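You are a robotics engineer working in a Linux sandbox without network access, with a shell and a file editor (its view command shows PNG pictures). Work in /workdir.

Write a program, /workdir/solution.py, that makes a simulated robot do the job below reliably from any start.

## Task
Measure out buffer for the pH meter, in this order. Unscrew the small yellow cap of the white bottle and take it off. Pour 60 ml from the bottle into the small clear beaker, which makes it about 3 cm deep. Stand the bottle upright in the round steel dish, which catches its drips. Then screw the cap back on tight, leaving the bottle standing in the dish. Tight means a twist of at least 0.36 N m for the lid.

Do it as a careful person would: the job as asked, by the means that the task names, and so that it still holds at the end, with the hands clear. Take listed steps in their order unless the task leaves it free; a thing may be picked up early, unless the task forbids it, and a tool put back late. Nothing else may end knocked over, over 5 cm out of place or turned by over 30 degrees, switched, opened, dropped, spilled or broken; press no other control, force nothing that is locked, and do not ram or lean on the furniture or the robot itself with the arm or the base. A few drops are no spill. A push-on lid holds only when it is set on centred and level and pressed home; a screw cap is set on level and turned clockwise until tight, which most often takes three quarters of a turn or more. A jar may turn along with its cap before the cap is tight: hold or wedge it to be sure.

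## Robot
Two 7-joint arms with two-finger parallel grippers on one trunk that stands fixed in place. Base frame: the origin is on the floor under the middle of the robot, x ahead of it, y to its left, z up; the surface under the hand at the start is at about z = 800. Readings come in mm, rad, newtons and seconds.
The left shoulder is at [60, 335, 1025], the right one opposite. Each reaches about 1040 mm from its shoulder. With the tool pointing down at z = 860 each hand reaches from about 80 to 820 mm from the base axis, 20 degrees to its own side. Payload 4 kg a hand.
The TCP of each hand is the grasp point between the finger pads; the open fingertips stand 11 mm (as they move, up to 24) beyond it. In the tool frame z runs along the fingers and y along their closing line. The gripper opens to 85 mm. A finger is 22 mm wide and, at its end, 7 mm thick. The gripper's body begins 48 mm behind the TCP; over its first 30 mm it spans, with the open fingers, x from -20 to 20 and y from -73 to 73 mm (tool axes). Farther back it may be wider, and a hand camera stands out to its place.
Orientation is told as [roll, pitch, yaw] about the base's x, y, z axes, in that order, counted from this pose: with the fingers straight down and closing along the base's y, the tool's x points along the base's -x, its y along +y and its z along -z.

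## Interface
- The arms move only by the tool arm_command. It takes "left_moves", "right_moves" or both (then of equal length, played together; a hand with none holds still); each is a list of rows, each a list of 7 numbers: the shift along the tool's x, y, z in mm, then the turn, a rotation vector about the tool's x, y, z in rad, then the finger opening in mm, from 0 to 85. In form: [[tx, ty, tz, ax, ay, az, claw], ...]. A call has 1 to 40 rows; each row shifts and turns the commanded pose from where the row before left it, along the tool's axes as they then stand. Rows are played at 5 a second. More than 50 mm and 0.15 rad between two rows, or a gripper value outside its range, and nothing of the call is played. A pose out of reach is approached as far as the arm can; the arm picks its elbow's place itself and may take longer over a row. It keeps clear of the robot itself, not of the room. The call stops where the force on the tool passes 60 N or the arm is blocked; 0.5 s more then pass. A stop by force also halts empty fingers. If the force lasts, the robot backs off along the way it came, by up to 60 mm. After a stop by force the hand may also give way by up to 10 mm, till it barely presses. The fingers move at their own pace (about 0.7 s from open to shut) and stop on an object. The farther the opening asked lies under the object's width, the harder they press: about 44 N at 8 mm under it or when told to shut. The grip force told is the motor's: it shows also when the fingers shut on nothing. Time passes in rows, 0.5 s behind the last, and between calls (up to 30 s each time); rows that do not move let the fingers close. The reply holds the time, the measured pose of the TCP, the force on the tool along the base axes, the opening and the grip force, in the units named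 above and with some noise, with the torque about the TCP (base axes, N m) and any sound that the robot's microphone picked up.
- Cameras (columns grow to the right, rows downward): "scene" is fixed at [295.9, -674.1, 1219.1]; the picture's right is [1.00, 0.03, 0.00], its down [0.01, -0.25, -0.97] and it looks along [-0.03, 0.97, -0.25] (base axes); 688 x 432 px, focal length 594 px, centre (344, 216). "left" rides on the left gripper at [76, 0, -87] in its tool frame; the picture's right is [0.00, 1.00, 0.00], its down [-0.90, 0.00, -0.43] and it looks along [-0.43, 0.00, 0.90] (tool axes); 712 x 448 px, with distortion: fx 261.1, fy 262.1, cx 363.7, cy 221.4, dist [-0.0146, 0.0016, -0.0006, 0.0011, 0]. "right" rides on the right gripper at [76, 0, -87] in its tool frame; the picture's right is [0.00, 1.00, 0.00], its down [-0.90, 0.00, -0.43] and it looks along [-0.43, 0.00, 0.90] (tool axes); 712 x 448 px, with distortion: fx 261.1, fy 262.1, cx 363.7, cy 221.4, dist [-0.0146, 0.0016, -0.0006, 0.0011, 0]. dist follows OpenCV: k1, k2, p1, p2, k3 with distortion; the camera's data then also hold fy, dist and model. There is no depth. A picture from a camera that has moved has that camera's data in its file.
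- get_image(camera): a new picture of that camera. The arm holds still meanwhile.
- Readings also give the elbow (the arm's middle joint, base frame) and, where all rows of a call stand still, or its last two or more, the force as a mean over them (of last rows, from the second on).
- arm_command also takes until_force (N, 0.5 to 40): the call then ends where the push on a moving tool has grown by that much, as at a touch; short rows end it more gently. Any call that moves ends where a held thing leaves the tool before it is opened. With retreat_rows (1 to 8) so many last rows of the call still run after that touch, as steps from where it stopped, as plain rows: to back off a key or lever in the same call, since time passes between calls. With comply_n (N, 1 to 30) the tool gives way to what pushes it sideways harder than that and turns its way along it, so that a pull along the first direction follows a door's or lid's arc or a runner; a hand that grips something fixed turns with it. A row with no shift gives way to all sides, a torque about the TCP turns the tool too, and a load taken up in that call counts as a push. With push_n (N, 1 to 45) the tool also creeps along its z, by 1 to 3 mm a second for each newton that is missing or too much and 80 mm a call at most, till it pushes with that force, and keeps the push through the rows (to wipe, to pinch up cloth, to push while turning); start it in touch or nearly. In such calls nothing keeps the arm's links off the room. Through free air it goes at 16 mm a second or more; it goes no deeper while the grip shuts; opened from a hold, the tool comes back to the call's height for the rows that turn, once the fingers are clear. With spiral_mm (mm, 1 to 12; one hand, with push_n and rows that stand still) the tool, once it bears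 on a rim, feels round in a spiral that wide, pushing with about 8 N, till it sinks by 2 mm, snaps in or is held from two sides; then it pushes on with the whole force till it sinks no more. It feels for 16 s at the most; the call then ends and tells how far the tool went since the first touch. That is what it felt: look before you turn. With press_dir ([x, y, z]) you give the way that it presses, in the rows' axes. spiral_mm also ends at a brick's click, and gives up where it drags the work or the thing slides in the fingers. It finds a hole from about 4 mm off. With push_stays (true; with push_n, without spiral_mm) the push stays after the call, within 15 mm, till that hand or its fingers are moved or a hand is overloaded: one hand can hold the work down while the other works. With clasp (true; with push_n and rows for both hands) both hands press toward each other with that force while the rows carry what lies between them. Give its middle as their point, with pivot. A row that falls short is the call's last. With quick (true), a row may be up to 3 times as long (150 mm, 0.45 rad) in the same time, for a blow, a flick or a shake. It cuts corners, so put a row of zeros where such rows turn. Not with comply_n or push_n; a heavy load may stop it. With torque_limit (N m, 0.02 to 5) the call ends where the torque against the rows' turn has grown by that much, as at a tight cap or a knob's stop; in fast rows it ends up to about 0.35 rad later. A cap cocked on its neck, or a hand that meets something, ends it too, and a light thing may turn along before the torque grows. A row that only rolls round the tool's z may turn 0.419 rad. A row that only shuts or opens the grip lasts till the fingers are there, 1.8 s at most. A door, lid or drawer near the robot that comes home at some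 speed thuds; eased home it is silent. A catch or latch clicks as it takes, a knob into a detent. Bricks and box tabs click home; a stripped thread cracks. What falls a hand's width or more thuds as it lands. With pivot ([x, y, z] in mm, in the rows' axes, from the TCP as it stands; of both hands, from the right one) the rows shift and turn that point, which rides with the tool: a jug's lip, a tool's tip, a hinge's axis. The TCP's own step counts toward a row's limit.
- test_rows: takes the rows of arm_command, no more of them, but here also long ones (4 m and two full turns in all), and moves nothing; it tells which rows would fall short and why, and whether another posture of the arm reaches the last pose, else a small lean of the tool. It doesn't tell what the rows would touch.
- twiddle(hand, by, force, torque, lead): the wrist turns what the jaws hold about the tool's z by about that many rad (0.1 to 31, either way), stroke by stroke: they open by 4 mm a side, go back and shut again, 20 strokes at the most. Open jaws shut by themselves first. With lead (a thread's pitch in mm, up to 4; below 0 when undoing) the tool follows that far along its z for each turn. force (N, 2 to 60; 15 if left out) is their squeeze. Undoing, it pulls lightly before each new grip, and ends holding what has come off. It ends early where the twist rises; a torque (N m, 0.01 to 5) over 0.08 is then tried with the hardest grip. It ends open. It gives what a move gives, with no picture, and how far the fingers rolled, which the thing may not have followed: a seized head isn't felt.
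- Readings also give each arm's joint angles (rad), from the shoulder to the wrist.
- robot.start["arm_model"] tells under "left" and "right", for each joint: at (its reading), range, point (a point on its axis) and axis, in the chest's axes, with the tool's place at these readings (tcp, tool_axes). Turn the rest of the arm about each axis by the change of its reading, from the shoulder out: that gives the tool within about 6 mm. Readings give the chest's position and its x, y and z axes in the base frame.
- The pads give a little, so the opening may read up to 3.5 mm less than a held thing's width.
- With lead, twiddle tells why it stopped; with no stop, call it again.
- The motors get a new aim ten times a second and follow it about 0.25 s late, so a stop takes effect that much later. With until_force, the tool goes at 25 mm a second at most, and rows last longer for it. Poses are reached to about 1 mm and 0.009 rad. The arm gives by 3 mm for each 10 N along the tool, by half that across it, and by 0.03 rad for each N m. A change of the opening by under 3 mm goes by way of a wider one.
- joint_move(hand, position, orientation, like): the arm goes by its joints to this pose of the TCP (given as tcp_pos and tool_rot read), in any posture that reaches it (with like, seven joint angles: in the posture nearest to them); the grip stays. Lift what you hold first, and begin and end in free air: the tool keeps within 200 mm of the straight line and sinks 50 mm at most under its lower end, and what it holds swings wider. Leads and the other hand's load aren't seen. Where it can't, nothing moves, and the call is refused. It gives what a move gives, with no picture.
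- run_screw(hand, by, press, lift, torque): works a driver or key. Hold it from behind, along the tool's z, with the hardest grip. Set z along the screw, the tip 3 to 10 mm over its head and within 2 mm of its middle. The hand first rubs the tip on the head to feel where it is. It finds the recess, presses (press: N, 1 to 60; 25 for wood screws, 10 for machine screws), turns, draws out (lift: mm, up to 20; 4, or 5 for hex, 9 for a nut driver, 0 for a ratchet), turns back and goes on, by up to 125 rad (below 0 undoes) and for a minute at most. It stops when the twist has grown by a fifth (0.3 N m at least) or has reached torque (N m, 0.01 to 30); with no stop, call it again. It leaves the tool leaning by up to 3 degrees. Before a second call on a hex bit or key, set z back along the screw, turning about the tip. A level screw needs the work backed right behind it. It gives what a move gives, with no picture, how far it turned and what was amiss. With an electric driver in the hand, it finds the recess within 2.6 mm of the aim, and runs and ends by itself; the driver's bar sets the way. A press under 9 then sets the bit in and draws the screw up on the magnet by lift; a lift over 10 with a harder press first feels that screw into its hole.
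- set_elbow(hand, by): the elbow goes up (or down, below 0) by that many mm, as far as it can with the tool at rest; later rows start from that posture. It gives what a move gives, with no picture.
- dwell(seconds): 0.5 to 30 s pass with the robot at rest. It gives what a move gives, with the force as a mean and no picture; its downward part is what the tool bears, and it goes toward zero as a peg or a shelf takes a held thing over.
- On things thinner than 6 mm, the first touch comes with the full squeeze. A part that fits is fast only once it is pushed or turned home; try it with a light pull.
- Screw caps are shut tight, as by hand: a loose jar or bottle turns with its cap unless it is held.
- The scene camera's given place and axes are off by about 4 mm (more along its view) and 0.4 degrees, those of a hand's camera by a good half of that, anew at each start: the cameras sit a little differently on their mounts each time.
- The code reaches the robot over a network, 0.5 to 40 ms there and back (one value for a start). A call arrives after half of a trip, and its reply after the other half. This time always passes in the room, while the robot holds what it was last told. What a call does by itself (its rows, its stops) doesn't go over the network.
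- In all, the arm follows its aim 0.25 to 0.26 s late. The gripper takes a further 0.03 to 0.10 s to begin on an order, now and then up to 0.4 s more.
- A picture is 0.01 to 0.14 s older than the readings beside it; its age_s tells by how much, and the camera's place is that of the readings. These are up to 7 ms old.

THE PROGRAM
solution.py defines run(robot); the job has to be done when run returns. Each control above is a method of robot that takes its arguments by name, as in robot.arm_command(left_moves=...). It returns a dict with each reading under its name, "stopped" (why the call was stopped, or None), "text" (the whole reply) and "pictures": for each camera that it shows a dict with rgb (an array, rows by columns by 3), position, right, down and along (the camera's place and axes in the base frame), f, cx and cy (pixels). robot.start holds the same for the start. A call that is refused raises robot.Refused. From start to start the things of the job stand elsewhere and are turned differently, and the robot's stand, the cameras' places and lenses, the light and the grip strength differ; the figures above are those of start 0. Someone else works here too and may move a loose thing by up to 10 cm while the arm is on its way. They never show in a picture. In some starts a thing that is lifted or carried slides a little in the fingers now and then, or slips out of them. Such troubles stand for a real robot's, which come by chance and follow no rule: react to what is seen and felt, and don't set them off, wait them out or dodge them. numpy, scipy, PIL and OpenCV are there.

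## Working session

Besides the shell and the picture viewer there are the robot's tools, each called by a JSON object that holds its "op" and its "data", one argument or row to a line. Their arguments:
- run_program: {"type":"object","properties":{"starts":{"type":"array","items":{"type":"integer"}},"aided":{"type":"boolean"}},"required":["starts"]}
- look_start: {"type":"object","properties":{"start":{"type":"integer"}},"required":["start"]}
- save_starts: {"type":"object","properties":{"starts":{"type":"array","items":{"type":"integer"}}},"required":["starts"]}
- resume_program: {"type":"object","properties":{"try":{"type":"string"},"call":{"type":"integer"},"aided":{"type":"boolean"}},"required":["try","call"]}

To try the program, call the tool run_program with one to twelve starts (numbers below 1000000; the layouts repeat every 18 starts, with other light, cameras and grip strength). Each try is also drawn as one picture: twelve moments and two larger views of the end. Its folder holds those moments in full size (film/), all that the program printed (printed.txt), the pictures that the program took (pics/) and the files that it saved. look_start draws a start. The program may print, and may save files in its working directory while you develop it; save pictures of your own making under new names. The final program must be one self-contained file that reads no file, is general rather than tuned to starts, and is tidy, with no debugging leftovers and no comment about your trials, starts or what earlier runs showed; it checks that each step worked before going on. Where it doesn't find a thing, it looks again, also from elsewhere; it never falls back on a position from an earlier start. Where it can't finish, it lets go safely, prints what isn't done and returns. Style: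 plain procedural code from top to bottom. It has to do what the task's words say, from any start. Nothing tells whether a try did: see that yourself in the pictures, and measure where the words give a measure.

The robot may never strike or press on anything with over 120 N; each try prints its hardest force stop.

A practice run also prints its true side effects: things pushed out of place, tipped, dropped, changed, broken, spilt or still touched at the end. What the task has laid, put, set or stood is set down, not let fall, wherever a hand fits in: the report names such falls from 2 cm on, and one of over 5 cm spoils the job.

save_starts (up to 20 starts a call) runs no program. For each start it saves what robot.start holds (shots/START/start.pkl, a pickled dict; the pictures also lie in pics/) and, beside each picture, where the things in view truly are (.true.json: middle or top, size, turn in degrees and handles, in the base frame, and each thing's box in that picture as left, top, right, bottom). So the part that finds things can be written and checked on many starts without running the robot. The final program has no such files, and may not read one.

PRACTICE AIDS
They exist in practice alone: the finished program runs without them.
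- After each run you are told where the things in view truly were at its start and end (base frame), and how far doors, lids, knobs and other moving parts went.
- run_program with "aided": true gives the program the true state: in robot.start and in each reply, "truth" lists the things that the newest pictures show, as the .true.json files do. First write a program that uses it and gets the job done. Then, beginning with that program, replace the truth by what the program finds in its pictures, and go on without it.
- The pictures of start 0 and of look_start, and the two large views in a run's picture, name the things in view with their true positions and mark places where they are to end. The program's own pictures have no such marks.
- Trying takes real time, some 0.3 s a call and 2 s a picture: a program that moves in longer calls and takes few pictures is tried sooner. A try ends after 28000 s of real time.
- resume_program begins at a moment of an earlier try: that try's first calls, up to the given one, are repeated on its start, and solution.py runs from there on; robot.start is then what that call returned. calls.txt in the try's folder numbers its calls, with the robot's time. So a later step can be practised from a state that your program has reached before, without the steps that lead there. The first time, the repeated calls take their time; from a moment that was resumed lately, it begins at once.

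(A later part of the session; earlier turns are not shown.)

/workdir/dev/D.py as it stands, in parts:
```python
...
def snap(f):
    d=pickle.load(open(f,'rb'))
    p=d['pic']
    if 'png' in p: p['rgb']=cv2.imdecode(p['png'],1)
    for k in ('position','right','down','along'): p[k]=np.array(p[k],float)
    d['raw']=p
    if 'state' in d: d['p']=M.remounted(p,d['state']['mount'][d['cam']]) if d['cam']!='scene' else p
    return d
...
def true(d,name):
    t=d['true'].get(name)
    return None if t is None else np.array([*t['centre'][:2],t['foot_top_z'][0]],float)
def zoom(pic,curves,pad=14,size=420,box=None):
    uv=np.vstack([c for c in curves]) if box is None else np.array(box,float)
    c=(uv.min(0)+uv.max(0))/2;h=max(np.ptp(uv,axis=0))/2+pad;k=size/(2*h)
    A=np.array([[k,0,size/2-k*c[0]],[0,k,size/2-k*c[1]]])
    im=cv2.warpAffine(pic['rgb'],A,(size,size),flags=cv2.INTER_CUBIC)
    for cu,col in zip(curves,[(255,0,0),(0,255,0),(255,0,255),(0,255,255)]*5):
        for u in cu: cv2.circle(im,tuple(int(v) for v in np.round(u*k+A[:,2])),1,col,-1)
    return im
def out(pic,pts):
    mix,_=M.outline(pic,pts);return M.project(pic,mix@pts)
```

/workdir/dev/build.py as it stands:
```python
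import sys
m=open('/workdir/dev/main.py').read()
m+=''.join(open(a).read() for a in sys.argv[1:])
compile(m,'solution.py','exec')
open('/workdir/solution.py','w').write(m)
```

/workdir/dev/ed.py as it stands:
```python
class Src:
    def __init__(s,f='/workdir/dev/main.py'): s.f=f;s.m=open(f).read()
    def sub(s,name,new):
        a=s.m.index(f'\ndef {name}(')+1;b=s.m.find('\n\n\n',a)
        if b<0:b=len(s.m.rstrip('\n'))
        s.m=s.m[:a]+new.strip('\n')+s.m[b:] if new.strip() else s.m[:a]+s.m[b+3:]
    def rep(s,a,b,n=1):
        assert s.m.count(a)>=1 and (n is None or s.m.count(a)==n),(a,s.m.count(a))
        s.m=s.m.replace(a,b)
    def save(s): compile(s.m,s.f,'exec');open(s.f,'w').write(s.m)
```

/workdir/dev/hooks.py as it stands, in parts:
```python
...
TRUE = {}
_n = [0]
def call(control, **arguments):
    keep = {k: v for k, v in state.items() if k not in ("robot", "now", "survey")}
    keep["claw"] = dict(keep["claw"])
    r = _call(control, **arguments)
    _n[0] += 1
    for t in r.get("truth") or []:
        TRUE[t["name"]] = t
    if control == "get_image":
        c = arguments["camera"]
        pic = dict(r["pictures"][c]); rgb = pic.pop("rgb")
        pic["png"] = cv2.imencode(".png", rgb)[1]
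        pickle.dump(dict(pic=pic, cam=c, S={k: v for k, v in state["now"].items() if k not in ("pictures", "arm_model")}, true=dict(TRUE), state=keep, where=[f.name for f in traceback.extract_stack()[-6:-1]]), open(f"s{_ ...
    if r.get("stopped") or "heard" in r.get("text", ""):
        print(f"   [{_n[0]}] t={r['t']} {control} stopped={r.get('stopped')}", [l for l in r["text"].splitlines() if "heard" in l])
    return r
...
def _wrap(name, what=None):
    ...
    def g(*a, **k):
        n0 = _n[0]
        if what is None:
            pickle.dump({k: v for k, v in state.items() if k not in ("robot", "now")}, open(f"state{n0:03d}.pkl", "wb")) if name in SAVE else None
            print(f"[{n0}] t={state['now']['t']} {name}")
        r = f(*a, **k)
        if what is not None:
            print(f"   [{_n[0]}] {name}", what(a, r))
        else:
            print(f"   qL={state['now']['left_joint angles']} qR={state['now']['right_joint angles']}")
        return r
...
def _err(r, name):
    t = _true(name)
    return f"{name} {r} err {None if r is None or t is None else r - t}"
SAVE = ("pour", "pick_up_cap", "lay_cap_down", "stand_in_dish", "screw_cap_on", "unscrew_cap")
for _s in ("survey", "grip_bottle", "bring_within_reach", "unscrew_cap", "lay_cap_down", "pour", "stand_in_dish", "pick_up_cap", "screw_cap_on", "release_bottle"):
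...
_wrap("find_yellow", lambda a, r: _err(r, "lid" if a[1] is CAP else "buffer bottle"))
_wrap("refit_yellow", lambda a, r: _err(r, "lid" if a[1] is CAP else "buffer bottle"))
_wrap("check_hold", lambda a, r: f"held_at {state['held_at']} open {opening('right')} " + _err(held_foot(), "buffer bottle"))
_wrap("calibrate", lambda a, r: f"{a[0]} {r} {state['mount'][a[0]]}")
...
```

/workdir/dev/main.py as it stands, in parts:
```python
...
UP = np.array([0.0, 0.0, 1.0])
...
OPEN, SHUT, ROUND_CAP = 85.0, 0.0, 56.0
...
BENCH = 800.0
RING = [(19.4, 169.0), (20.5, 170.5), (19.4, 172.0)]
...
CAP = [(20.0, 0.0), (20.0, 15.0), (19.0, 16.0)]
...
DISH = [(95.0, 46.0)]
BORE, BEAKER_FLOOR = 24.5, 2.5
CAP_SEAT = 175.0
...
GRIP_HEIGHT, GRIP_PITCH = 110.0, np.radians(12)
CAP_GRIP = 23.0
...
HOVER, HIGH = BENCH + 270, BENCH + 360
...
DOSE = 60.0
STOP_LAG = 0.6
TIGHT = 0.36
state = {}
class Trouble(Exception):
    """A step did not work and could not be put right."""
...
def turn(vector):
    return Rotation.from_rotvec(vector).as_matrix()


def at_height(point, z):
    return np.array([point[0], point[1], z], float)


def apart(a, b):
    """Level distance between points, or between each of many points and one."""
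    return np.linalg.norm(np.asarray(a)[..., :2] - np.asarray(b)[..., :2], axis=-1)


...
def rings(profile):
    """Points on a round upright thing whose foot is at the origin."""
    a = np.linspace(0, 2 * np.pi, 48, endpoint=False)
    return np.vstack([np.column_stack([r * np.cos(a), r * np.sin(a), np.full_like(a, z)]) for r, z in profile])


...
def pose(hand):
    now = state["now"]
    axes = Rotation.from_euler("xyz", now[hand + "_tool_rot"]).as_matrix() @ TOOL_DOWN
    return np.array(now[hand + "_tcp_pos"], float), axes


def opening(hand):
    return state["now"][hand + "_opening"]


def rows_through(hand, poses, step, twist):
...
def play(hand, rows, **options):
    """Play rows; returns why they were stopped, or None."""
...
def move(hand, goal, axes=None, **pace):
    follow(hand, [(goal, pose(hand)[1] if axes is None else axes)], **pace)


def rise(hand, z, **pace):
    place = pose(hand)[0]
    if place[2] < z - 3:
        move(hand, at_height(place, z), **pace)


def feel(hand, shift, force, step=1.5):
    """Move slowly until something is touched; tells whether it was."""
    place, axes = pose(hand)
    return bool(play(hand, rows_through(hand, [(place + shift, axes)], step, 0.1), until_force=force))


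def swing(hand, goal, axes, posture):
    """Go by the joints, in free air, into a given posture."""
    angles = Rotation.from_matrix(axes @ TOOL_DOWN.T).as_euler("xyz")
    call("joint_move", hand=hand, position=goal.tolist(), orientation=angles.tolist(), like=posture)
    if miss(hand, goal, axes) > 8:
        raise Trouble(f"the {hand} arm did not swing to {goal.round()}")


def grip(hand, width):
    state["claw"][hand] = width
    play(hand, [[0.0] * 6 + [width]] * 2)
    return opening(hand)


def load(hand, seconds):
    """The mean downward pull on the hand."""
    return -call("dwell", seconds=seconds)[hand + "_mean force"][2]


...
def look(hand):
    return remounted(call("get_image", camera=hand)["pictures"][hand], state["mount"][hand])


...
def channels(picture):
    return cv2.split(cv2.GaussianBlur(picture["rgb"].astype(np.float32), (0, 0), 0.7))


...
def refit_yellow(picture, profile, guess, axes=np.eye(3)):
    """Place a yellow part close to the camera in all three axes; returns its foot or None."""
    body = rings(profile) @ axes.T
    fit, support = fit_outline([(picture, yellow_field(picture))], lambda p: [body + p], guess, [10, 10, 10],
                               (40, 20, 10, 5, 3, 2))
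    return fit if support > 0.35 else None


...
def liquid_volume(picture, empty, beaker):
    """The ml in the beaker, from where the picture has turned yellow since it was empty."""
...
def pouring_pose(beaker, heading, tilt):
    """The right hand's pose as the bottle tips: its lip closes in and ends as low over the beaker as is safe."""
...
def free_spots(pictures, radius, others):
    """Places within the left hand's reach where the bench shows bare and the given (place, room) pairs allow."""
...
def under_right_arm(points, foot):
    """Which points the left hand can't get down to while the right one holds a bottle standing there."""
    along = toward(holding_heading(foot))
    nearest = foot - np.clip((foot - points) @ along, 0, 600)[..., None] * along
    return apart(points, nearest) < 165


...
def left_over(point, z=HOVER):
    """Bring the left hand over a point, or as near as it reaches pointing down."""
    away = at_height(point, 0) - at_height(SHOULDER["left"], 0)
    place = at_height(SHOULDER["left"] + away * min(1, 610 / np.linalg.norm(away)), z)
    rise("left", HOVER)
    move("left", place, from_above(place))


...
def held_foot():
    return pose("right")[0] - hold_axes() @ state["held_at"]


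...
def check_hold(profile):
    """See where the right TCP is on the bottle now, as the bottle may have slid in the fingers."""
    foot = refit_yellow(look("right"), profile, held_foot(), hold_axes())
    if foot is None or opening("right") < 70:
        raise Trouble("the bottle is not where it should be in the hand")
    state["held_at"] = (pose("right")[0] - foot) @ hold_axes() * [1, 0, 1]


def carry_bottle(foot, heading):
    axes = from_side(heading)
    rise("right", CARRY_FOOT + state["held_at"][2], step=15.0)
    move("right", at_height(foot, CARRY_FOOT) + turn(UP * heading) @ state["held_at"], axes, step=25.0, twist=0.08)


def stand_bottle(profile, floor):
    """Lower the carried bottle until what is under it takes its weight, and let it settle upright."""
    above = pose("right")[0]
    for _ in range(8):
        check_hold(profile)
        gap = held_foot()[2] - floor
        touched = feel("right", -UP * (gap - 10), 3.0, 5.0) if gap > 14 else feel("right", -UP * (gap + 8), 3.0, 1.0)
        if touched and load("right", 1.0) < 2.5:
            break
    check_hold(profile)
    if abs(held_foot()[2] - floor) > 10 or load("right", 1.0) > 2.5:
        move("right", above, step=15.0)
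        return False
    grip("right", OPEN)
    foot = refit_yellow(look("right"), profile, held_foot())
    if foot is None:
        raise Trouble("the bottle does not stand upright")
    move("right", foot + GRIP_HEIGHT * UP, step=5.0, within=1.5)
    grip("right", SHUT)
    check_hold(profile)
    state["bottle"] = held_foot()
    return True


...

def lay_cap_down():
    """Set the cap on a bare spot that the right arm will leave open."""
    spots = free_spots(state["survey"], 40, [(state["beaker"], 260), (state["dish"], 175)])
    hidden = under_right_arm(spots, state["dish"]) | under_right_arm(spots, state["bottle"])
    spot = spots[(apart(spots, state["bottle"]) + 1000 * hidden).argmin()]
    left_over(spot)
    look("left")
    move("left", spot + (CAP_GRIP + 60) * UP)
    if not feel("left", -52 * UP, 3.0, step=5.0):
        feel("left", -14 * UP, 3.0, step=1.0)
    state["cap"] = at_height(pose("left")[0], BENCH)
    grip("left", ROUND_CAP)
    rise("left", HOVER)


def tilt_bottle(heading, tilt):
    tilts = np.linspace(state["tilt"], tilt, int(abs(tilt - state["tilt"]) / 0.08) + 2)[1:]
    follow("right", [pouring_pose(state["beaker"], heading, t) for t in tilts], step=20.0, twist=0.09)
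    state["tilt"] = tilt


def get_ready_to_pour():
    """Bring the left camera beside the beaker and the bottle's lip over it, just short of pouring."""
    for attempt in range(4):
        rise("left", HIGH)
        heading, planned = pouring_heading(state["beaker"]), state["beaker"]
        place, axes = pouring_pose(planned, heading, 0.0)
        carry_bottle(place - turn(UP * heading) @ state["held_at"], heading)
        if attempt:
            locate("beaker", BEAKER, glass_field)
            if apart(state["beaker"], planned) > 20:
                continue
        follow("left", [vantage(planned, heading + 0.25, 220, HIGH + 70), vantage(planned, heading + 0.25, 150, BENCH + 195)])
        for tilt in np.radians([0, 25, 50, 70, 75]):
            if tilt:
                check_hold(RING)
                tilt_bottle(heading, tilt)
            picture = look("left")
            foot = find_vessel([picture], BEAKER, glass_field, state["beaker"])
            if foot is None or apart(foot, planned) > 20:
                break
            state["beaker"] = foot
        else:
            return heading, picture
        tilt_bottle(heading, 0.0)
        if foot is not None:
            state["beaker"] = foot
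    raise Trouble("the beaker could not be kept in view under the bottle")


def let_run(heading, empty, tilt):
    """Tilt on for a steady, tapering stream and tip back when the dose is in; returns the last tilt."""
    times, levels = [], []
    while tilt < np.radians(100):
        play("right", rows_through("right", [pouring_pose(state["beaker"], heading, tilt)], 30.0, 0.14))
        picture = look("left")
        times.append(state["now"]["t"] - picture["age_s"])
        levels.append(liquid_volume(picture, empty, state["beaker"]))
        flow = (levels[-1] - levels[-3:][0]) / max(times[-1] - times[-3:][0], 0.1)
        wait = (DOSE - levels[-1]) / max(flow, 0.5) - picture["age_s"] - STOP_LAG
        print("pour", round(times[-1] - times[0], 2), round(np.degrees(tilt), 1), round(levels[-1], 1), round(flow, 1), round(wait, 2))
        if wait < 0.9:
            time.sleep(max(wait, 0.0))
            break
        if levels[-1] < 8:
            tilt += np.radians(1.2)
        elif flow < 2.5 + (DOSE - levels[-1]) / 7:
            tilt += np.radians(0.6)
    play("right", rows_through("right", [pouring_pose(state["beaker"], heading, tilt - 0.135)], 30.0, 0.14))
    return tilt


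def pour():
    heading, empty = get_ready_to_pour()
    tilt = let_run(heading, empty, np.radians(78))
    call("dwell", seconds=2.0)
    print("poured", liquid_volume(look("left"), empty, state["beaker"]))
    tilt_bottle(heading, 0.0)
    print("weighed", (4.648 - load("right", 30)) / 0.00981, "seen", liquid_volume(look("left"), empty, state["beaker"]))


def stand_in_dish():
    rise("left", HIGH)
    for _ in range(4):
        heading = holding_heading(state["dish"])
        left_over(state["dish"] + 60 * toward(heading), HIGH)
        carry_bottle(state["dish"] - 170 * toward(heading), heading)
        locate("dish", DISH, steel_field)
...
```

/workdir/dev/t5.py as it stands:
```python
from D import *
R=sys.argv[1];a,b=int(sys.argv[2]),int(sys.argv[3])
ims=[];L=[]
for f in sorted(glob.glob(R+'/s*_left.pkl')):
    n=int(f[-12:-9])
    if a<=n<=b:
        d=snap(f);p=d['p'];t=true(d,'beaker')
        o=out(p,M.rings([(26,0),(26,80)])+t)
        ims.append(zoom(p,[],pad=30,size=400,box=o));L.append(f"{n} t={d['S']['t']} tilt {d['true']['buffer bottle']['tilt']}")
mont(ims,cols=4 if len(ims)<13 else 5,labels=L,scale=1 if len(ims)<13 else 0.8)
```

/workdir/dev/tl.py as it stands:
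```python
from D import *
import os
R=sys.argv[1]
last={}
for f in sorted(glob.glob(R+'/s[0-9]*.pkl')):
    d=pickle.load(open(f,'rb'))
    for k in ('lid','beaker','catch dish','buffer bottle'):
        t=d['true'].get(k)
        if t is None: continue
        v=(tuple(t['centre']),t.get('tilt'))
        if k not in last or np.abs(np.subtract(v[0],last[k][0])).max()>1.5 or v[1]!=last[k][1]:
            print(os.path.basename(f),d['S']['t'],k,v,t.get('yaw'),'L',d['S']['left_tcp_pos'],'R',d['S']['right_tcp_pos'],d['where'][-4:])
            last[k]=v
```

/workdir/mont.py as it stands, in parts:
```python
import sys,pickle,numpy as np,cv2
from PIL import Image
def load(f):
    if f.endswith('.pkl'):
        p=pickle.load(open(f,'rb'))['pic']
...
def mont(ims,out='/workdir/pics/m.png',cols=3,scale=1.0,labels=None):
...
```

View /workdir/pics/m.png

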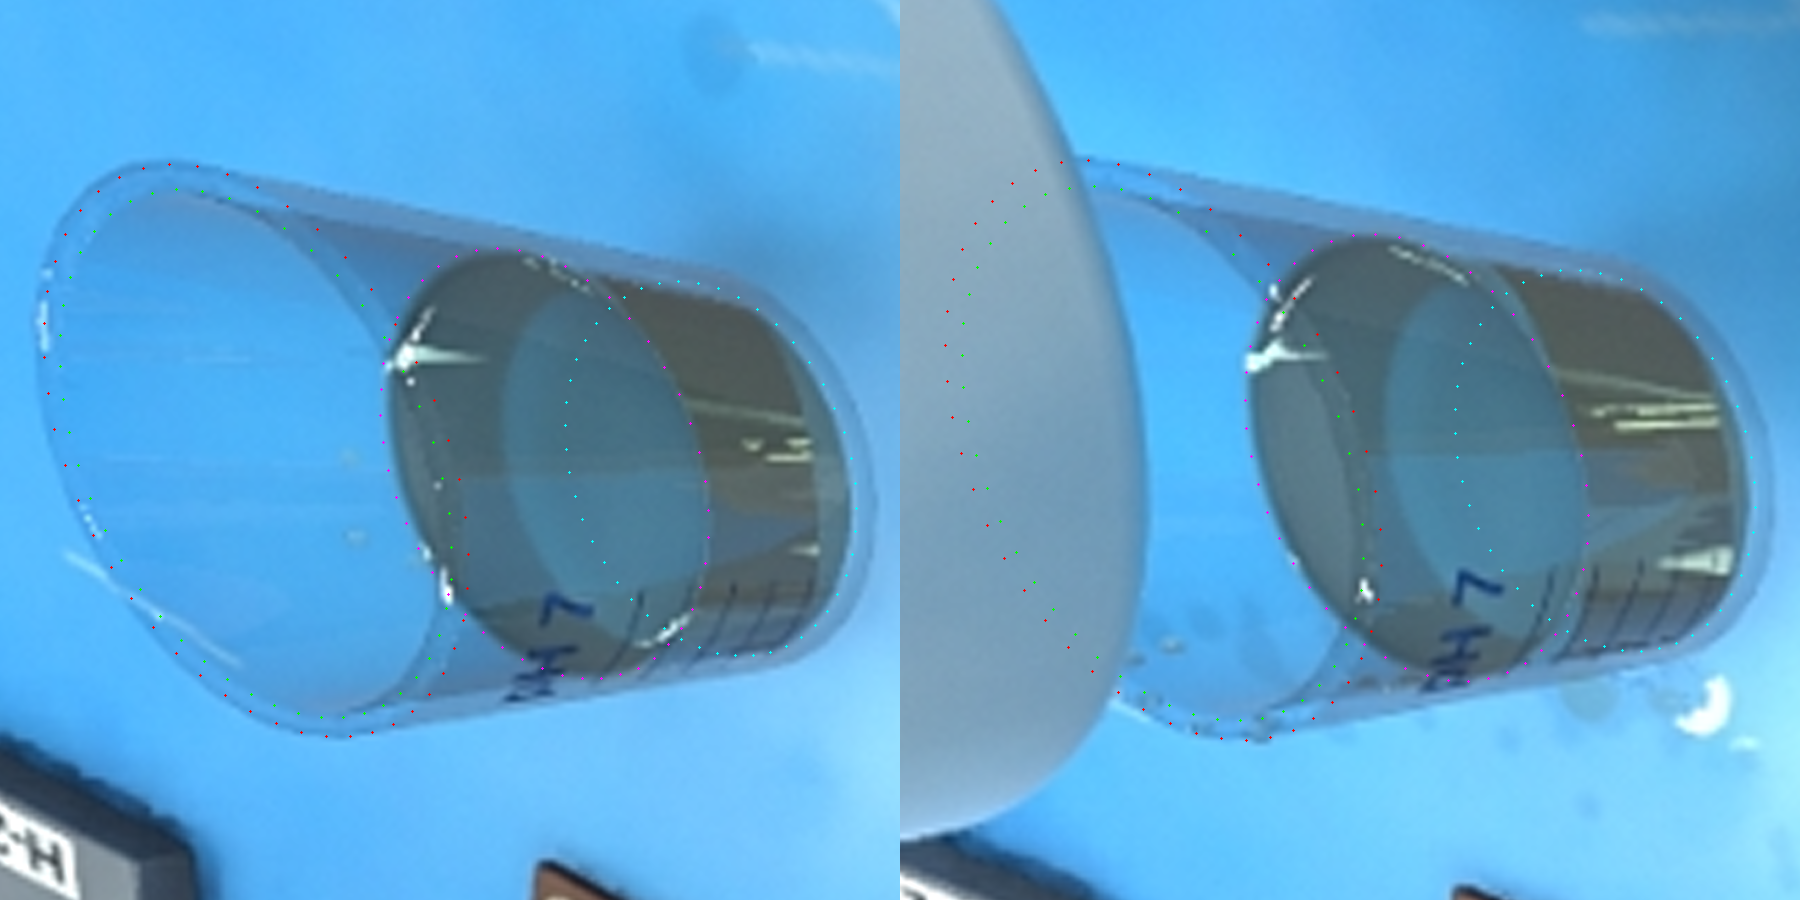

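```bash
cd /workdir/dev && python3 - <<'E'
from ed import Src
s=Src()
s.rep("BORE, BEAKER_FLOOR = 24.5, 2.5","BORE, BEAKER_FLOOR = 23.5, 3.5")
s.rep("STOP_LAG = 0.6","STOP_LAG = 0.3")
s.rep('''def swing(hand''','''def touch_down(hand, gap):
    """Lower what the hand holds until it touches where it should; gap() tells how high it still is."""
    for _ in range(5):
        high = gap()
        touched = feel(hand, -UP * (high - 8), 3.0, 5.0) if high > 12 else feel(hand, -UP * (high + 6), 3.0, 1.0)
        if touched and gap() < 8:
            return True
    return False


def swing(hand''')
s.sub('stand_bottle','''
def stand_bottle(profile, floor):
    """Lower the carried bottle onto a floor, let it settle upright and take hold again; tells whether it got there."""
    def gap():
        check_hold(profile)
        return held_foot()[2] - floor

    above = pose("right")[0]
    if not touch_down("right", gap):
        move("right", above, step=15.0)
        return False
    grip("right", OPEN)
    foot = refit_yellow(look("right"), profile, held_foot())
    if foot is None:
        raise Trouble("the bottle does not stand upright")
    move("right", foot + GRIP_HEIGHT * UP, step=5.0, within=1.5)
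    grip("right", SHUT)
    state["held_at"] = GRIP_HEIGHT * UP
    check_hold(profile)
    state["bottle"] = held_foot()
    return True
''')
s.sub('let_run','''
def let_run(heading, empty, tilt):
    """Tilt on for a steady, tapering stream and tip back as the dose is reached; returns the last tilt."""
    times, levels = [], []
    while tilt < np.radians(100):
        check_hold(RING)
        play("right", rows_through("right", [pouring_pose(state["beaker"], heading, tilt)], 30.0, 0.14))
        picture = look("left")
        taken = time.process_time() - picture["age_s"]
        level = liquid_volume(picture, empty, state["beaker"])
        print("pour", round(state["now"]["t"], 2), round(np.degrees(tilt), 1), round(level, 1))
        if level < 6:
            tilt += np.radians(1.0)
            continue
        times, levels = times[-2:] + [state["now"]["t"] - picture["age_s"]], levels[-2:] + [level]
        flow = (level - levels[0]) / max(times[-1] - times[0], 0.1)
        wait = (DOSE - level) / max(flow, 4.0) - (time.process_time() - taken) - STOP_LAG
        print("     ", round(flow, 1), round(wait, 2))
        if wait < 0.8:
            time.sleep(max(wait, 0.0))
            break
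        if len(levels) > 1 and flow < 3.5 + (DOSE - level) / 7:
            tilt += np.radians(0.4)
    play("right", rows_through("right", [pouring_pose(state["beaker"], heading, tilt - 0.13)], 30.0, 0.14))
    return tilt
''')
s.sub('pour','''
def pour():
    heading, empty = get_ready_to_pour()
    tilt = np.radians(78)
    for _ in range(4):
        tilt = let_run(heading, empty, tilt)
        call("dwell", seconds=1.0)
        state["poured"] = liquid_volume(look("left"), empty, state["beaker"])
        print("poured", state["poured"])
        if state["poured"] > DOSE - 3:
            break
        tilt += np.radians(0.2)
    tilt_bottle(heading, 0.0)
    print("weighed", (4.648 - load("right", 30)) / 0.00981, "seen", liquid_volume(look("left"), empty, state["beaker"]))
''')
s.rep('''        carry_bottle(place - turn(UP * heading) @ state["held_at"], heading)
''','''        carry_bottle(place - turn(UP * heading) @ state["held_at"], heading)
        print("full", load("right", 5))
''')
s.sub('lay_cap_down','''
def lay_cap_down():
    """Set the cap on a bare spot that the right arm will leave open."""
    spots = free_spots(state["survey"], 40, [(state["beaker"], 260), (state["dish"], 175)])
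    hidden = under_right_arm(spots, state["dish"]) | under_right_arm(spots, state["bottle"])
    spot = spots[(apart(spots, state["bottle"]) + 1000 * hidden).argmin()]
    left_over(spot)
    look("left")
    move("left", spot + (CAP_GRIP + 40) * UP)
    touch_down("left", lambda: pose("left")[0][2] - CAP_GRIP - BENCH)
    look("left")
    state["cap"] = at_height(pose("left")[0], BENCH)
    grip("left", ROUND_CAP)
    rise("left", HOVER)
''')
s.save()
h=Src('hooks.py')
h.rep('''_wrap("refit_yellow", lambda a, r: _err(r, "lid" if a[1] is CAP else "buffer bottle"))\n''','')
h.rep('''        if what is not None:
            print(''','''        if what is not None:
            if what(a, r) is not None: print(''')
h.rep('''_wrap("check_hold", lambda a, r: f"held_at {state['held_at']} open {opening('right')} " + _err(held_foot(), "buffer bottle"))''',
'''_last = [np.zeros(3)] * 2
def _hold(a, r):
    _last[:] = [_last[1], state["held_at"]]
    if np.abs(_last[0] - _last[1]).max() > 1.2:
        print(f"   [{_n[0]}] t={state['now']['t']} held_at {state['held_at']} open {opening('right')} tilt {TRUE.get('buffer bottle', {}).get('tilt')}")
_wrap("check_hold", _hold)''')
h.rep('''if what(a, r) is not None: print(f"   [{_n[0]}] {name}", what(a, r))''','''w = what(a, r)
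            if w is not None: print(f"   [{_n[0]}] {name}", w)''')
h.rep('''stopped={r.get('stopped')}"''','''stopped={str(r.get('stopped'))[:75]}"''')
h.save()
E
cd ..; python3 dev/build.py dev/hooks.py
```

```text
(no output)
```

{"op": "run_program", "data": {
  "starts": [0,1,2],
  "aided": true
}}

```text
start 0: the program ran to its end; ended at 248 s after 178 calls; force stops 0; side effects: none; picture: runs/009_start0/film.png
truly, at the start (base frame, mm): buffer bottle middle [310.0, -81.0, 894.0], turned 93.0 degrees; beaker middle [500.0, -23.0, 835.0], turned 68.0 degrees; catch dish middle [418.0, 197.0, 823.0], turned 122.0 degrees; lid middle [310.0, -81.0, 983.0], turned 93.0 degrees; shoulder pad middle [640.0, 213.0, 806.0]; shoulder pad middle [640.0, 23.0, 806.0]; shade card middle [630.0, 410.0, 802.0], turned -90.0 degrees; brass eyelet middle [600.0, -130.0, 802.0], turned 90.0 degrees; needle detector sense dial middle [809.0, 88.0, 872.0], turned to 0.0 degrees (shut 0.0, open 60.0)
truly, at the end (base frame, mm): buffer bottle middle [363.0, 190.0, 898.0], turned 88.0 degrees; beaker middle [500.0, -23.0, 835.0], turned 68.0 degrees; catch dish middle [364.0, 182.0, 823.0], turned 122.0 degrees; lid middle [363.0, 190.0, 987.0], turned -142.0 degrees; shoulder pad middle [640.0, 23.0, 806.0]; shoulder pad middle [640.0, 213.0, 806.0]; shade card middle [630.0, 410.0, 802.0], turned -90.0 degrees
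truly, parts that move: needle detector sense dial turns from 0 (shut) to 60 (open) degrees: 0 at the start, 0 to 0 on the way, 0 at the end; needle detector power switch turns from -7 (shut) to 7 (open) degrees: -7 at the start, -7 to -7 on the way, -7 at the end
1 2.1
pour 133.5 85.2 86.6
      22.2 -1.53
poured 91.25098540008493
   [130] load 3.75
weighed 91.539245667686 seen 90.92902782921298
   qL=[-0.106, 0.531, -0.62, 1.778, 0.209, 0.716, 2.073] qR=[-0.74, 1.211, -1.293, 1.934, -0.361, 0.721, 1.894]
[131] t=170.9 stand_in_dish
   [136] find_vessel catch dish [364.72 180.47 800.  ] err [ 0.72 -1.53  0.  ]
   [138] find_vessel catch dish [364.62 180.32 800.  ] err [ 0.62 -1.68  0.  ]
   [142] t=185.7 arm_command stopped=stopped in row 9 (right hand): the force on the tool changed by as much as  []
   [148] t=188.9 held_at [ -0.25   0.   109.18] open 79.3 tilt 0
   qL=[-0.262, 0.155, -0.574, 1.347, 0.093, 1.663, 1.763] qR=[-0.103, 1.447, -1.22, 1.651, -0.323, 0.503, 1.943]
[148] t=188.9 pick_up_cap
   [152] find_yellow lid [323.14 348.39 800.  ] err [1.14 0.39 0.  ]
   [154] find_yellow lid [323.07 348.92 800.01] err [1.07 0.92 0.01]
   [157] find_yellow lid [322.57 348.98 800.05] err [0.57 0.98 0.05]
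   qL=[-0.487, -0.106, -0.358, 1.876, -0.04, 1.365, 1.927] qR=[-0.103, 1.447, -1.22, 1.651, -0.323, 0.503, 1.943]
[162] t=200.6 screw_cap_on
   [170] t=210.2 arm_command stopped=stopped in row 24 (left hand): the force on the tool changed by as much as  []
cap touches at [-0.32  1.24  2.07] [-0.9, 0.2, 0.7]
   [172] t=240.9 twiddle stopped=the twist at the wrist rose to the torque asked for []
t: 240.9
left_tcp_pos: [363.4, 190.8, 1002.8]
left_tool_rot: [-0.003, 0.009, 0.36]
left_ft_force: [0.2, -0.2, -0.1]
left_mean force: [-0.06, -0.2, 0.02]
left_moment: [0.01, -0.05, 0.01]
left_opening: 58.4
left_grip_force: 0.0
left_joint angles: [-0.569, 0.339, -1.269, 1.857, 0.337, 1.201, 1.972]
left_elbow: [170.6, 410.9, 1425.9]
right_tcp_pos: [363.6, 188.1, 914.7]
right_tool_rot: [0.038, 1.361, -1.093]
right_ft_force: [-1.2, 0.2, 0.0]
right_mean force: [-0.54, 0.43, 0.04]
right_moment: [0.01, -0.03, 0.05]
right_opening: 79.3
right_grip_force: 43.0
right_joint angles: [-0.103, 1.447, -1.22, 1.649, -0.321, 0.504, 1.941]
right_elbow: [471.5, -381.7, 1082.6]
chest position: [0.1, -0.1, 1024.8]
chest axes: [[1.0, 0.0, 0.0], [0.0, 1.0, 0.0], [0.0, 0.0, 1.0]]
fingers rolled: 4.555
strokes: 4
stopped: the twist at the wrist rose to the torque asked for
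cap now at [-0.22  2.04 -0.63]
   qL=[-0.658, 0.265, -1.342, 1.688, 0.253, 1.396, 2.061] qR=[-0.103, 1.447, -1.22, 1.649, -0.321, 0.504, 1.941]
[175] t=243.3 release_bottle
   qL=[-0.654, 0.267, -1.34, 1.686, 0.255, 1.4, 2.059] qR=[-0.316, 1.127, -1.304, 1.604, -0.394, 0.817, 1.731]

start 1: the program crashed; ended at 207 s after 122 calls; force stops 0; side effects: buffer bottle is still touched; picture: runs/009_start1/film.png
truly, at the start (base frame, mm): buffer bottle middle [485.0, 203.0, 894.0], turned 14.0 degrees; beaker middle [527.0, 15.0, 835.0], turned 44.0 degrees; catch dish middle [391.0, 467.0, 823.0], turned 81.0 degrees; lid middle [485.0, 203.0, 983.0], turned 14.0 degrees; brass eyelet middle [600.0, -80.0, 802.0], turned 90.0 degrees; shoulder pad middle [640.0, 73.0, 806.0]; brass eyelet middle [630.0, -125.0, 802.0], turned 90.0 degrees; brass eyelet middle [600.0, -170.0, 802.0], turned 90.0 degrees
truly, at the end (base frame, mm): buffer bottle middle [390.0, 464.0, 898.0], turned 17.0 degrees; beaker middle [527.0, 15.0, 835.0], turned 44.0 degrees; catch dish middle [391.0, 467.0, 823.0], turned 81.0 degrees; lid middle [319.0, -148.0, 808.0], turned -30.0 degrees; shade card middle [630.0, 460.0, 802.0], turned -90.0 degrees; calibration tile middle [620.0, 590.0, 806.0], turned 90.0 degrees; shoulder pad middle [640.0, 263.0, 806.0]; plated coupon middle [640.0, 710.0, 802.0], turned -90.0 degrees; leather tab middle [590.0, -280.0, 802.0], turned -90.0 degrees; plated coupon middle [640.0, 790.0, 802.0], turned -90.0 degrees; needle detector power switch middle [817.0, 343.0, 867.0], turned to -7.0 degrees (shut -7.0, open 7.0)
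truly, parts that move: hardness tester power switch turns from -7 (shut) to 7 (open) degrees: -7 at the start, -7 to -7 on the way, -7 at the end; needle detector sense dial turns from 0 (shut) to 60 (open) degrees: 0 at the start, 0 to 0 on the way, 0 at the end; eyelet press ram slides from 0 (shut) to 42 (open) mm: -0 at the start, -0 to -0 on the way, -0 at the end; needle detector power switch turns from -7 (shut) to 7 (open) degrees: -7 at the start, -7 to -7 on the way, -7 at the end; inspection bench third door turns from 0 (shut) to 100 (open) degrees: 0 at the start, 0 to 0 on the way, 0 at the end; colour meter read button slides from 0 (shut) to 3 (open) mm: -0 at the start, -0 to -0 on the way, -0 at the end
 1.977]
[48] t=104.7 pour
   [50] pouring_heading 105.00000000000001
   [53] load 4.51
full 4.51
   [56] find_vessel beaker [526.61  13.58 800.  ] err [-0.39 -1.42  0.  ]
   [59] find_vessel beaker [526.4  13.8 800. ] err [-0.6 -1.2  0. ]
   [62] find_vessel beaker [526.4   13.78 800.  ] err [-0.6  -1.22  0.  ]
   [65] find_vessel beaker [527.27  12.55 800.  ] err [ 0.27 -2.45  0.  ]
   [68] find_vessel beaker [526.48  13.67 800.  ] err [-0.52 -1.33  0.  ]
pour 130.3 78.0 0.0
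pour 131.2 79.0 0.0
pour 132.0 80.0 0.0
pour 132.9 81.0 0.0
pour 133.8 82.0 0.0
pour 134.7 83.0 0.0
pour 135.6 84.0 32.3
      0.0 6.5
pour 136.5 84.0 43.0
      11.8 1.01
pour 137.4 84.0 53.0
      11.5 0.19
poured 61.28645482377278
   [100] load 4.07
weighed 58.91946992864418 seen 60.85439246739107
   qL=[-0.501, 0.909, -1.335, 1.705, 0.913, 1.045, 1.6] qR=[-0.618, 1.178, -1.227, 1.843, -0.473, 0.73, 1.965]
[101] t=175.2 stand_in_dish
   [106] find_vessel catch dish [390.96 465.03 800.  ] err [-0.04 -1.97  0.  ]
   [108] find_vessel catch dish [390.92 464.77 800.  ] err [-0.08 -2.23  0.  ]
   [112] t=196.7 arm_command stopped=stopped in row 14 (right hand): the force on the tool changed by as much as []
   [118] t=200.8 held_at [ -0.83  -0.   109.49] open 79.0 tilt 0
   qL=[-1.391, 0.482, -1.47, 1.272, 0.492, 1.789, 1.36] qR=[0.541, 1.489, -1.107, 0.902, -0.483, 0.504, 1.82]
[118] t=200.8 pick_up_cap
Traceback (most recent call last):
  File "solution.py", line 918, in run
    return _run(robot)
  File "solution.py", line 853, in run
    pick_up_cap()
    ~~~~~~~~~~~^^
  File "solution.py", line 889, in g
    r = f(*a, **k)
  File "solution.py", line 807, in pick_up_cap
    left_over(state["cap"])
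    ~~~~~~~~~^^^^^^^^^^^^^^
  File "solution.py", line 545, in left_over
    move("left", place, from_above(place))
    ~~~~^^^^^^^^^^^^^^^^^^^^^^^^^^^^^^^^^^
  File "solution.py", line 154, in move
    follow(hand, [(goal, pose(hand)[1] if axes is None else axes)], **pace)
    ~~~~~~^^^^^^^^^^^^^^^^^^^^^^^^^^^^^^^^^^^^^^^^^^^^^^^^^^^^^^^^^^^^^^^^^
  File "solution.py", line 150, in follow
    raise Trouble(f"the {hand} hand did not get to {poses[-1][0].round()}: {stopped or 'it fell short'}")
<run_path>.Trouble: the left hand did not get to [ 318. -148. 1070.]: it fell short

start 2: the program crashed; ended at 133 s after 82 calls; force stops 0; side effects: buffer bottle is still touched; picture: runs/009_start2/film.png
truly, at the start (base frame, mm): buffer bottle middle [340.0, -261.0, 894.0], turned 25.0 degrees; beaker middle [559.0, -156.0, 835.0], turned 98.0 degrees; catch dish middle [365.0, 52.0, 823.0], turned 82.0 degrees; lid middle [340.0, -261.0, 983.0], turned 25.0 degrees; shoulder pad middle [640.0, -27.0, 806.0]; shoulder pad middle [640.0, 163.0, 806.0]
truly, at the end (base frame, mm): buffer bottle middle [455.0, -160.0, 989.0], turned 18.0 degrees; beaker middle [559.0, -156.0, 835.0], turned 98.0 degrees; catch dish middle [365.0, 52.0, 823.0], turned 82.0 degrees; brass eyelet middle [600.0, -180.0, 802.0], turned 90.0 degrees; brass eyelet middle [600.0, -270.0, 802.0], turned 90.0 degrees; brass eyelet middle [630.0, -225.0, 802.0], turned 90.0 degrees; shoulder pad middle [640.0, -27.0, 806.0]; leather tab middle [590.0, -380.0, 802.0], turned -90.0 degrees; leather tab middle [660.0, -380.0, 802.0], turned -90.0 degrees; lid middle [509.0, 149.0, 808.0], turned 81.0 degrees; eyelet press ram middle [820.0, -270.0, 937.0], slid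 to -0.0 (shut 0.0, open 42.0); needle detector sense dial middle [809.0, 39.0, 872.0], turned to 0.0 degrees (shut 0.0, open 60.0); shoulder pad middle [640.0, 163.0, 806.0]; tread block middle [630.0, -510.0, 806.0], turned -87.0 degrees
truly, parts that move: eyelet press ram slides from 0 (shut) to 42 (open) mm: -0 at the start, -0 to -0 on the way, -0 at the end; needle detector sense dial turns from 0 (shut) to 60 (open) degrees: 0 at the start, 0 to 0 on the way, 0 at the end; needle detector power switch turns from -7 (shut) to 7 (open) degrees: -7 at the start, -7 to -7 on the way, -7 at the end
48 -188.13  800.81] err [-0.52 -0.13  0.81]
   [45] t=75.0 twiddle stopped=it has come off its thread and is still held []
['fingers rolled: -4.904', 'strokes: 3', 'stopped: it has come off its thread and is still held']
   qL=[0.866, 0.763, -0.686, 0.775, 0.457, 1.709, 1.395] qR=[-1.018, 1.374, -1.133, 1.953, -0.044, 1.077, 2.005]
[48] t=82.6 lay_cap_down
   [53] t=91.5 arm_command stopped=stopped in row 10 (left hand): the force on the tool changed by as much as  []
   qL=[0.028, 0.483, -0.609, 1.234, 0.274, 1.501, 1.632] qR=[-1.018, 1.374, -1.133, 1.953, -0.044, 1.079, 2.005]
[56] t=94.7 pour
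   [57] pouring_heading 92.5
   [60] load 4.68
full 4.68
   [62] find_vessel beaker [ 558.08 -158.39  800.  ] err [-0.92 -2.39  0.  ]
   [65] find_vessel beaker [ 560.25 -156.25  800.  ] err [ 1.25 -0.25  0.  ]
   [68] find_vessel beaker [ 560.28 -156.1   800.  ] err [ 1.28 -0.1   0.  ]
   [71] find_vessel beaker [ 558.3  -158.38  800.  ] err [-0.7  -2.38  0.  ]
   [72] t=114.8 held_at [ -1.24   0.   112.95] open 76.7 tilt 70
   [74] find_vessel beaker None err None
   [76] pouring_heading 92.5
   [78] load 4.7
full 4.7
Traceback (most recent call last):
  File "solution.py", line 918, in run
    return _run(robot)
  File "solution.py", line 851, in run
    pour()
    ~~~~^^
  File "solution.py", line 889, in g
    r = f(*a, **k)
  File "solution.py", line 776, in pour
    heading, empty = get_ready_to_pour()
                     ~~~~~~~~~~~~~~~~~^^
  File "solution.py", line 728, in get_ready_to_pour
    locate("beaker", BEAKER, glass_field)
    ~~~~~~^^^^^^^^^^^^^^^^^^^^^^^^^^^^^^^
  File "solution.py", line 645, in locate
    left_over(state[thing] + shift, HIGH)
    ~~~~~~~~~^^^^^^^^^^^^^^^^^^^^^^^^^^^^
  File "solution.py", line 545, in left_over
    move("left", place, from_above(place))
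    ~~~~^^^^^^^^^^^^^^^^^^^^^^^^^^^^^^^^^^
  File "solution.py", line 154, in move
    follow(hand, [(goal, pose(hand)[1] if axes is None else axes)], **pace)
    ~~~~~~^^^^^^^^^^^^^^^^^^^^^^^^^^^^^^^^^^^^^^^^^^^^^^^^^^^^^^^^^^^^^^^^^
  File "solution.py", line 150, in follow
    raise Trouble(f"the {hand} hand did not get to {poses[-1][0].round()}: {stopped or 'it fell short'}")
<run_path>.Trouble: the left hand did not get to [ 520.  -65. 1160.]: it fell short
```

```bash
cd /workdir; ls runs
```

```text
002_start5
003_start5
004_start5
005_start5
006_start5
007_start5
008_start5
009_start0
009_start1
009_start2
```

```bash
cd /workdir; sed -n '1,/stand_in_dish/p' runs/009_start0/printed.txt | cut -c1-170; cd dev; python3 tl.py ../runs/009_start0 | grep -v "buffer bottle\|lid" | cut -c1-200; python3 t5.py ../runs/009_start0 92 128
```

```text
[0] t=0.0 survey
   [6] calibrate right True [ 0.76  3.62 -8.02 -0.57]
   [8] calibrate left True [0.   0.09 1.21 1.17]
   [8] find_yellow buffer bottle None err None
   [8] find_yellow buffer bottle [310.31 -84.76 800.  ] err [ 0.31 -3.76  0.  ]
   [8] find_yellow buffer bottle None err None
   [8] find_yellow buffer bottle [309.29 -77.68 800.  ] err [-0.71  3.32 -0.  ]
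   [8] find_vessel beaker [500.55 -23.72 800.  ] err [ 0.55 -0.72  0.  ]
   [8] find_vessel catch dish [417.66 195.66 800.  ] err [-0.34 -1.34  0.  ]
   qL=[0.241, 0.237, -0.22, 1.351, -0.058, 1.784, 2.173] qR=[0.251, 0.241, -0.19, 1.347, -0.065, 1.784, 2.19]
[9] t=15.2 grip_bottle
   [12] find_yellow buffer bottle [310.96 -82.05 800.  ] err [ 0.96 -1.05  0.  ]
   [14] find_yellow buffer bottle [310.13 -80.61 800.04] err [0.13 0.39 0.04]
   [23] t=28.3 held_at [  0.35   0.   109.32] open 79.3 tilt 0
   qL=[-0.26, 0.136, 0.206, 1.353, -0.037, 1.655, 1.901] qR=[-0.691, 1.375, -1.138, 1.936, -0.126, 0.927, 2.005]
[23] t=28.3 bring_within_reach
   qL=[-0.26, 0.136, 0.206, 1.353, -0.037, 1.655, 1.901] qR=[-0.691, 1.375, -1.138, 1.936, -0.126, 0.927, 2.005]
[23] t=28.3 unscrew_cap
   [25] find_yellow buffer bottle [312.24 -80.3  800.  ] err [1.24 0.7  0.  ]
   [28] t=56.4 twiddle stopped=it has come off its thread and is still held []
['fingers rolled: -5.079', 'strokes: 3', 'stopped: it has come off its thread and is still held']
   qL=[0.513, 0.572, -0.949, 1.23, 0.461, 1.555, 1.227] qR=[-0.695, 1.374, -1.14, 1.939, -0.124, 0.922, 2.005]
[31] t=63.7 lay_cap_down
   [36] t=72.8 arm_command stopped=stopped in row 12 (left hand): the force on the tool changed by as much as  []
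   qL=[-0.653, -0.117, -0.496, 1.866, -0.058, 1.375, 1.955] qR=[-0.695, 1.374, -1.14, 1.937, -0.124, 0.923, 2.005]
[39] t=75.9 pour
   [40] pouring_heading 105.00000000000001
   [43] load 4.54
full 4.54
   [45] find_vessel beaker [499.85 -24.54 800.  ] err [-0.15 -1.54  0.  ]
   [48] find_vessel beaker [499.78 -24.46 800.  ] err [-0.22 -1.46  0.  ]
   [51] find_vessel beaker [499.8  -24.63 800.  ] err [-0.2  -1.63  0.  ]
   [54] find_vessel beaker None err None
   [56] pouring_heading 105.00000000000001
   [58] load 4.58
full 4.58
   [60] find_vessel beaker [499.11 -24.27 800.  ] err [-0.89 -1.27  0.  ]
   [62] find_vessel beaker [499.76 -24.62 800.  ] err [-0.24 -1.62  0.  ]
   [65] find_vessel beaker [499.81 -24.4  800.  ] err [-0.19 -1.4   0.  ]
   [68] find_vessel beaker [499.86 -24.54 800.  ] err [-0.14 -1.54  0.  ]
   [71] find_vessel beaker [500.8  -25.36 800.  ] err [ 0.8  -2.36  0.  ]
   [74] find_vessel beaker [499.99 -24.55 800.  ] err [-0.01 -1.55  0.  ]
   [75] t=119.1 held_at [  5.37   0.   111.12] open 79.3 tilt 75
pour 120.0 78.0 0.0
pour 120.8 79.0 0.0
pour 121.7 80.0 0.0
pour 122.5 81.0 0.0
pour 123.3 82.0 6.9
      0.0 12.93
pour 124.2 82.0 19.5
      14.1 2.52
pour 125.0 82.0 26.9
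      11.9 2.43
pour 125.9 82.0 31.0
      6.7 3.98
pour 126.7 82.4 33.2
      3.6 6.36
pour 127.5 82.8 40.2
      5.8 3.07
pour 128.4 83.2 45.4
      7.2 1.69
pour 129.3 83.2 49.1
      5.0 1.85
pour 130.1 83.6 48.4
      1.8 2.53
pour 131.0 84.0 50.4
      0.7 2.05
pour 131.9 84.4 50.8
      1.3 1.96
pour 132.7 84.8 50.3
      -0.1 2.1
pour 133.5 85.2 86.6
      22.2 -1.53
poured 91.25098540008493
   [130] load 3.75
weighed 91.539245667686 seen 90.92902782921298
   qL=[-0.106, 0.531, -0.62, 1.778, 0.209, 0.716, 2.073] qR=[-0.74, 1.211, -1.293, 1.934, -0.361, 0.721, 1.894]
[131] t=170.9 stand_in_dish
s002_right.pkl 2.2 beaker ((500.0, -23.0, 835.0), 0) 68.0 L [434.4, 150.6, 1099.3] R [429.7, -300.5, 1149.6] ['run', 'run', 'g', 'survey']
s002_right.pkl 2.2 catch dish ((418.0, 197.0, 823.0), 0) 122.0 L [434.4, 150.6, 1099.3] R [429.7, -300.5, 1149.6] ['run', 'run', 'g', 'survey']
s045_left.pkl 89.5 catch dish ((377.0, 185.0, 823.0), 0) 122.0 L [503.6, 126.8, 910.1] R [400.8, -50.6, 1004.6] ['g', 'pour', 'get_ready_to_pour', 'look']
s046_right.pkl 89.5 catch dish ((366.0, 182.0, 823.0), 0) 122.0 L [503.6, 126.8, 910.1] R [400.8, -50.6, 1004.6] ['get_ready_to_pour', 'g', 'check_hold', 'look']
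s048_left.pkl 91.8 catch dish ((364.0, 182.0, 823.0), 0) 122.0 L [503.6, 127.3, 910.4] R [396.3, -50.7, 944.0] ['g', 'pour', 'get_ready_to_pour', 'look']
```

View /workdir/pics/m.png

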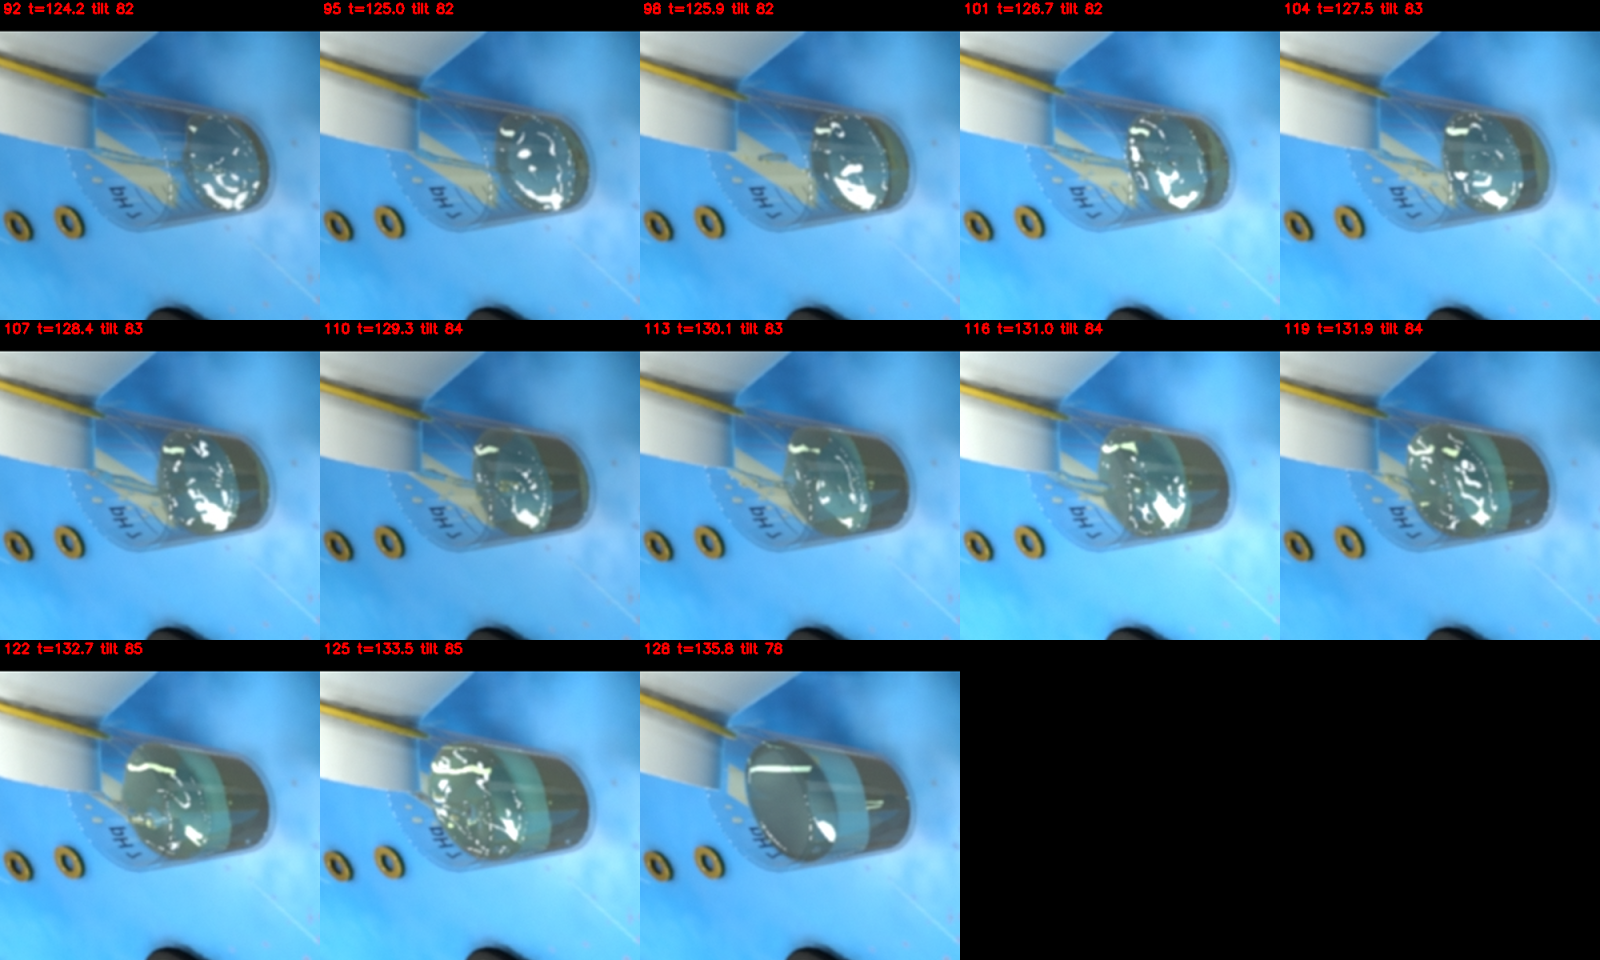

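```bash
cd /workdir/dev; cat > t7.py <<'E'
from D import *
import os
def pours(R):
    fs=sorted(glob.glob(R+'/s*_left.pkl'));ds=[]
    for f in fs:
        w=pickle.load(open(f,'rb'))['where']
        if 'get_ready_to_pour' in w and 'locate' not in w: ds=[f]
        elif ds and ('let_run' in w or 'pour' in w) and 'get_ready_to_pour' not in w: ds.append(f)
    return [snap(f) for f in ds]
if __name__=='__main__':
    ims=[]
    for R,ks in (('009_start1',(4,5,6,7,9)),('009_start0',(4,5,9,13,15)),('008_start5',(3,4,5,6,7))):
        ds=pours('../runs/'+R);e=ds[0]['p']
        A,B,C=[],[],[]
        for k in ks:
            p=ds[k]['p'];t=true(ds[k],'beaker');o=out(p,M.rings([(26,0),(26,70)])+t)
            A.append(zoom(p,[],pad=10,size=200,box=o))
            lg=lambda q:np.log(np.dstack(M.channels(q))+20)
            d=lg(p)-lg(e)
            B.append(zoom(dict(rgb=np.clip(128+200*d,0,255).astype(np.uint8)),[],pad=10,size=200,box=o))
        ims+=A+B
    mont(ims,cols=5,scale=1.3)
E
python3 t7.py
```

```text
(no output)
```

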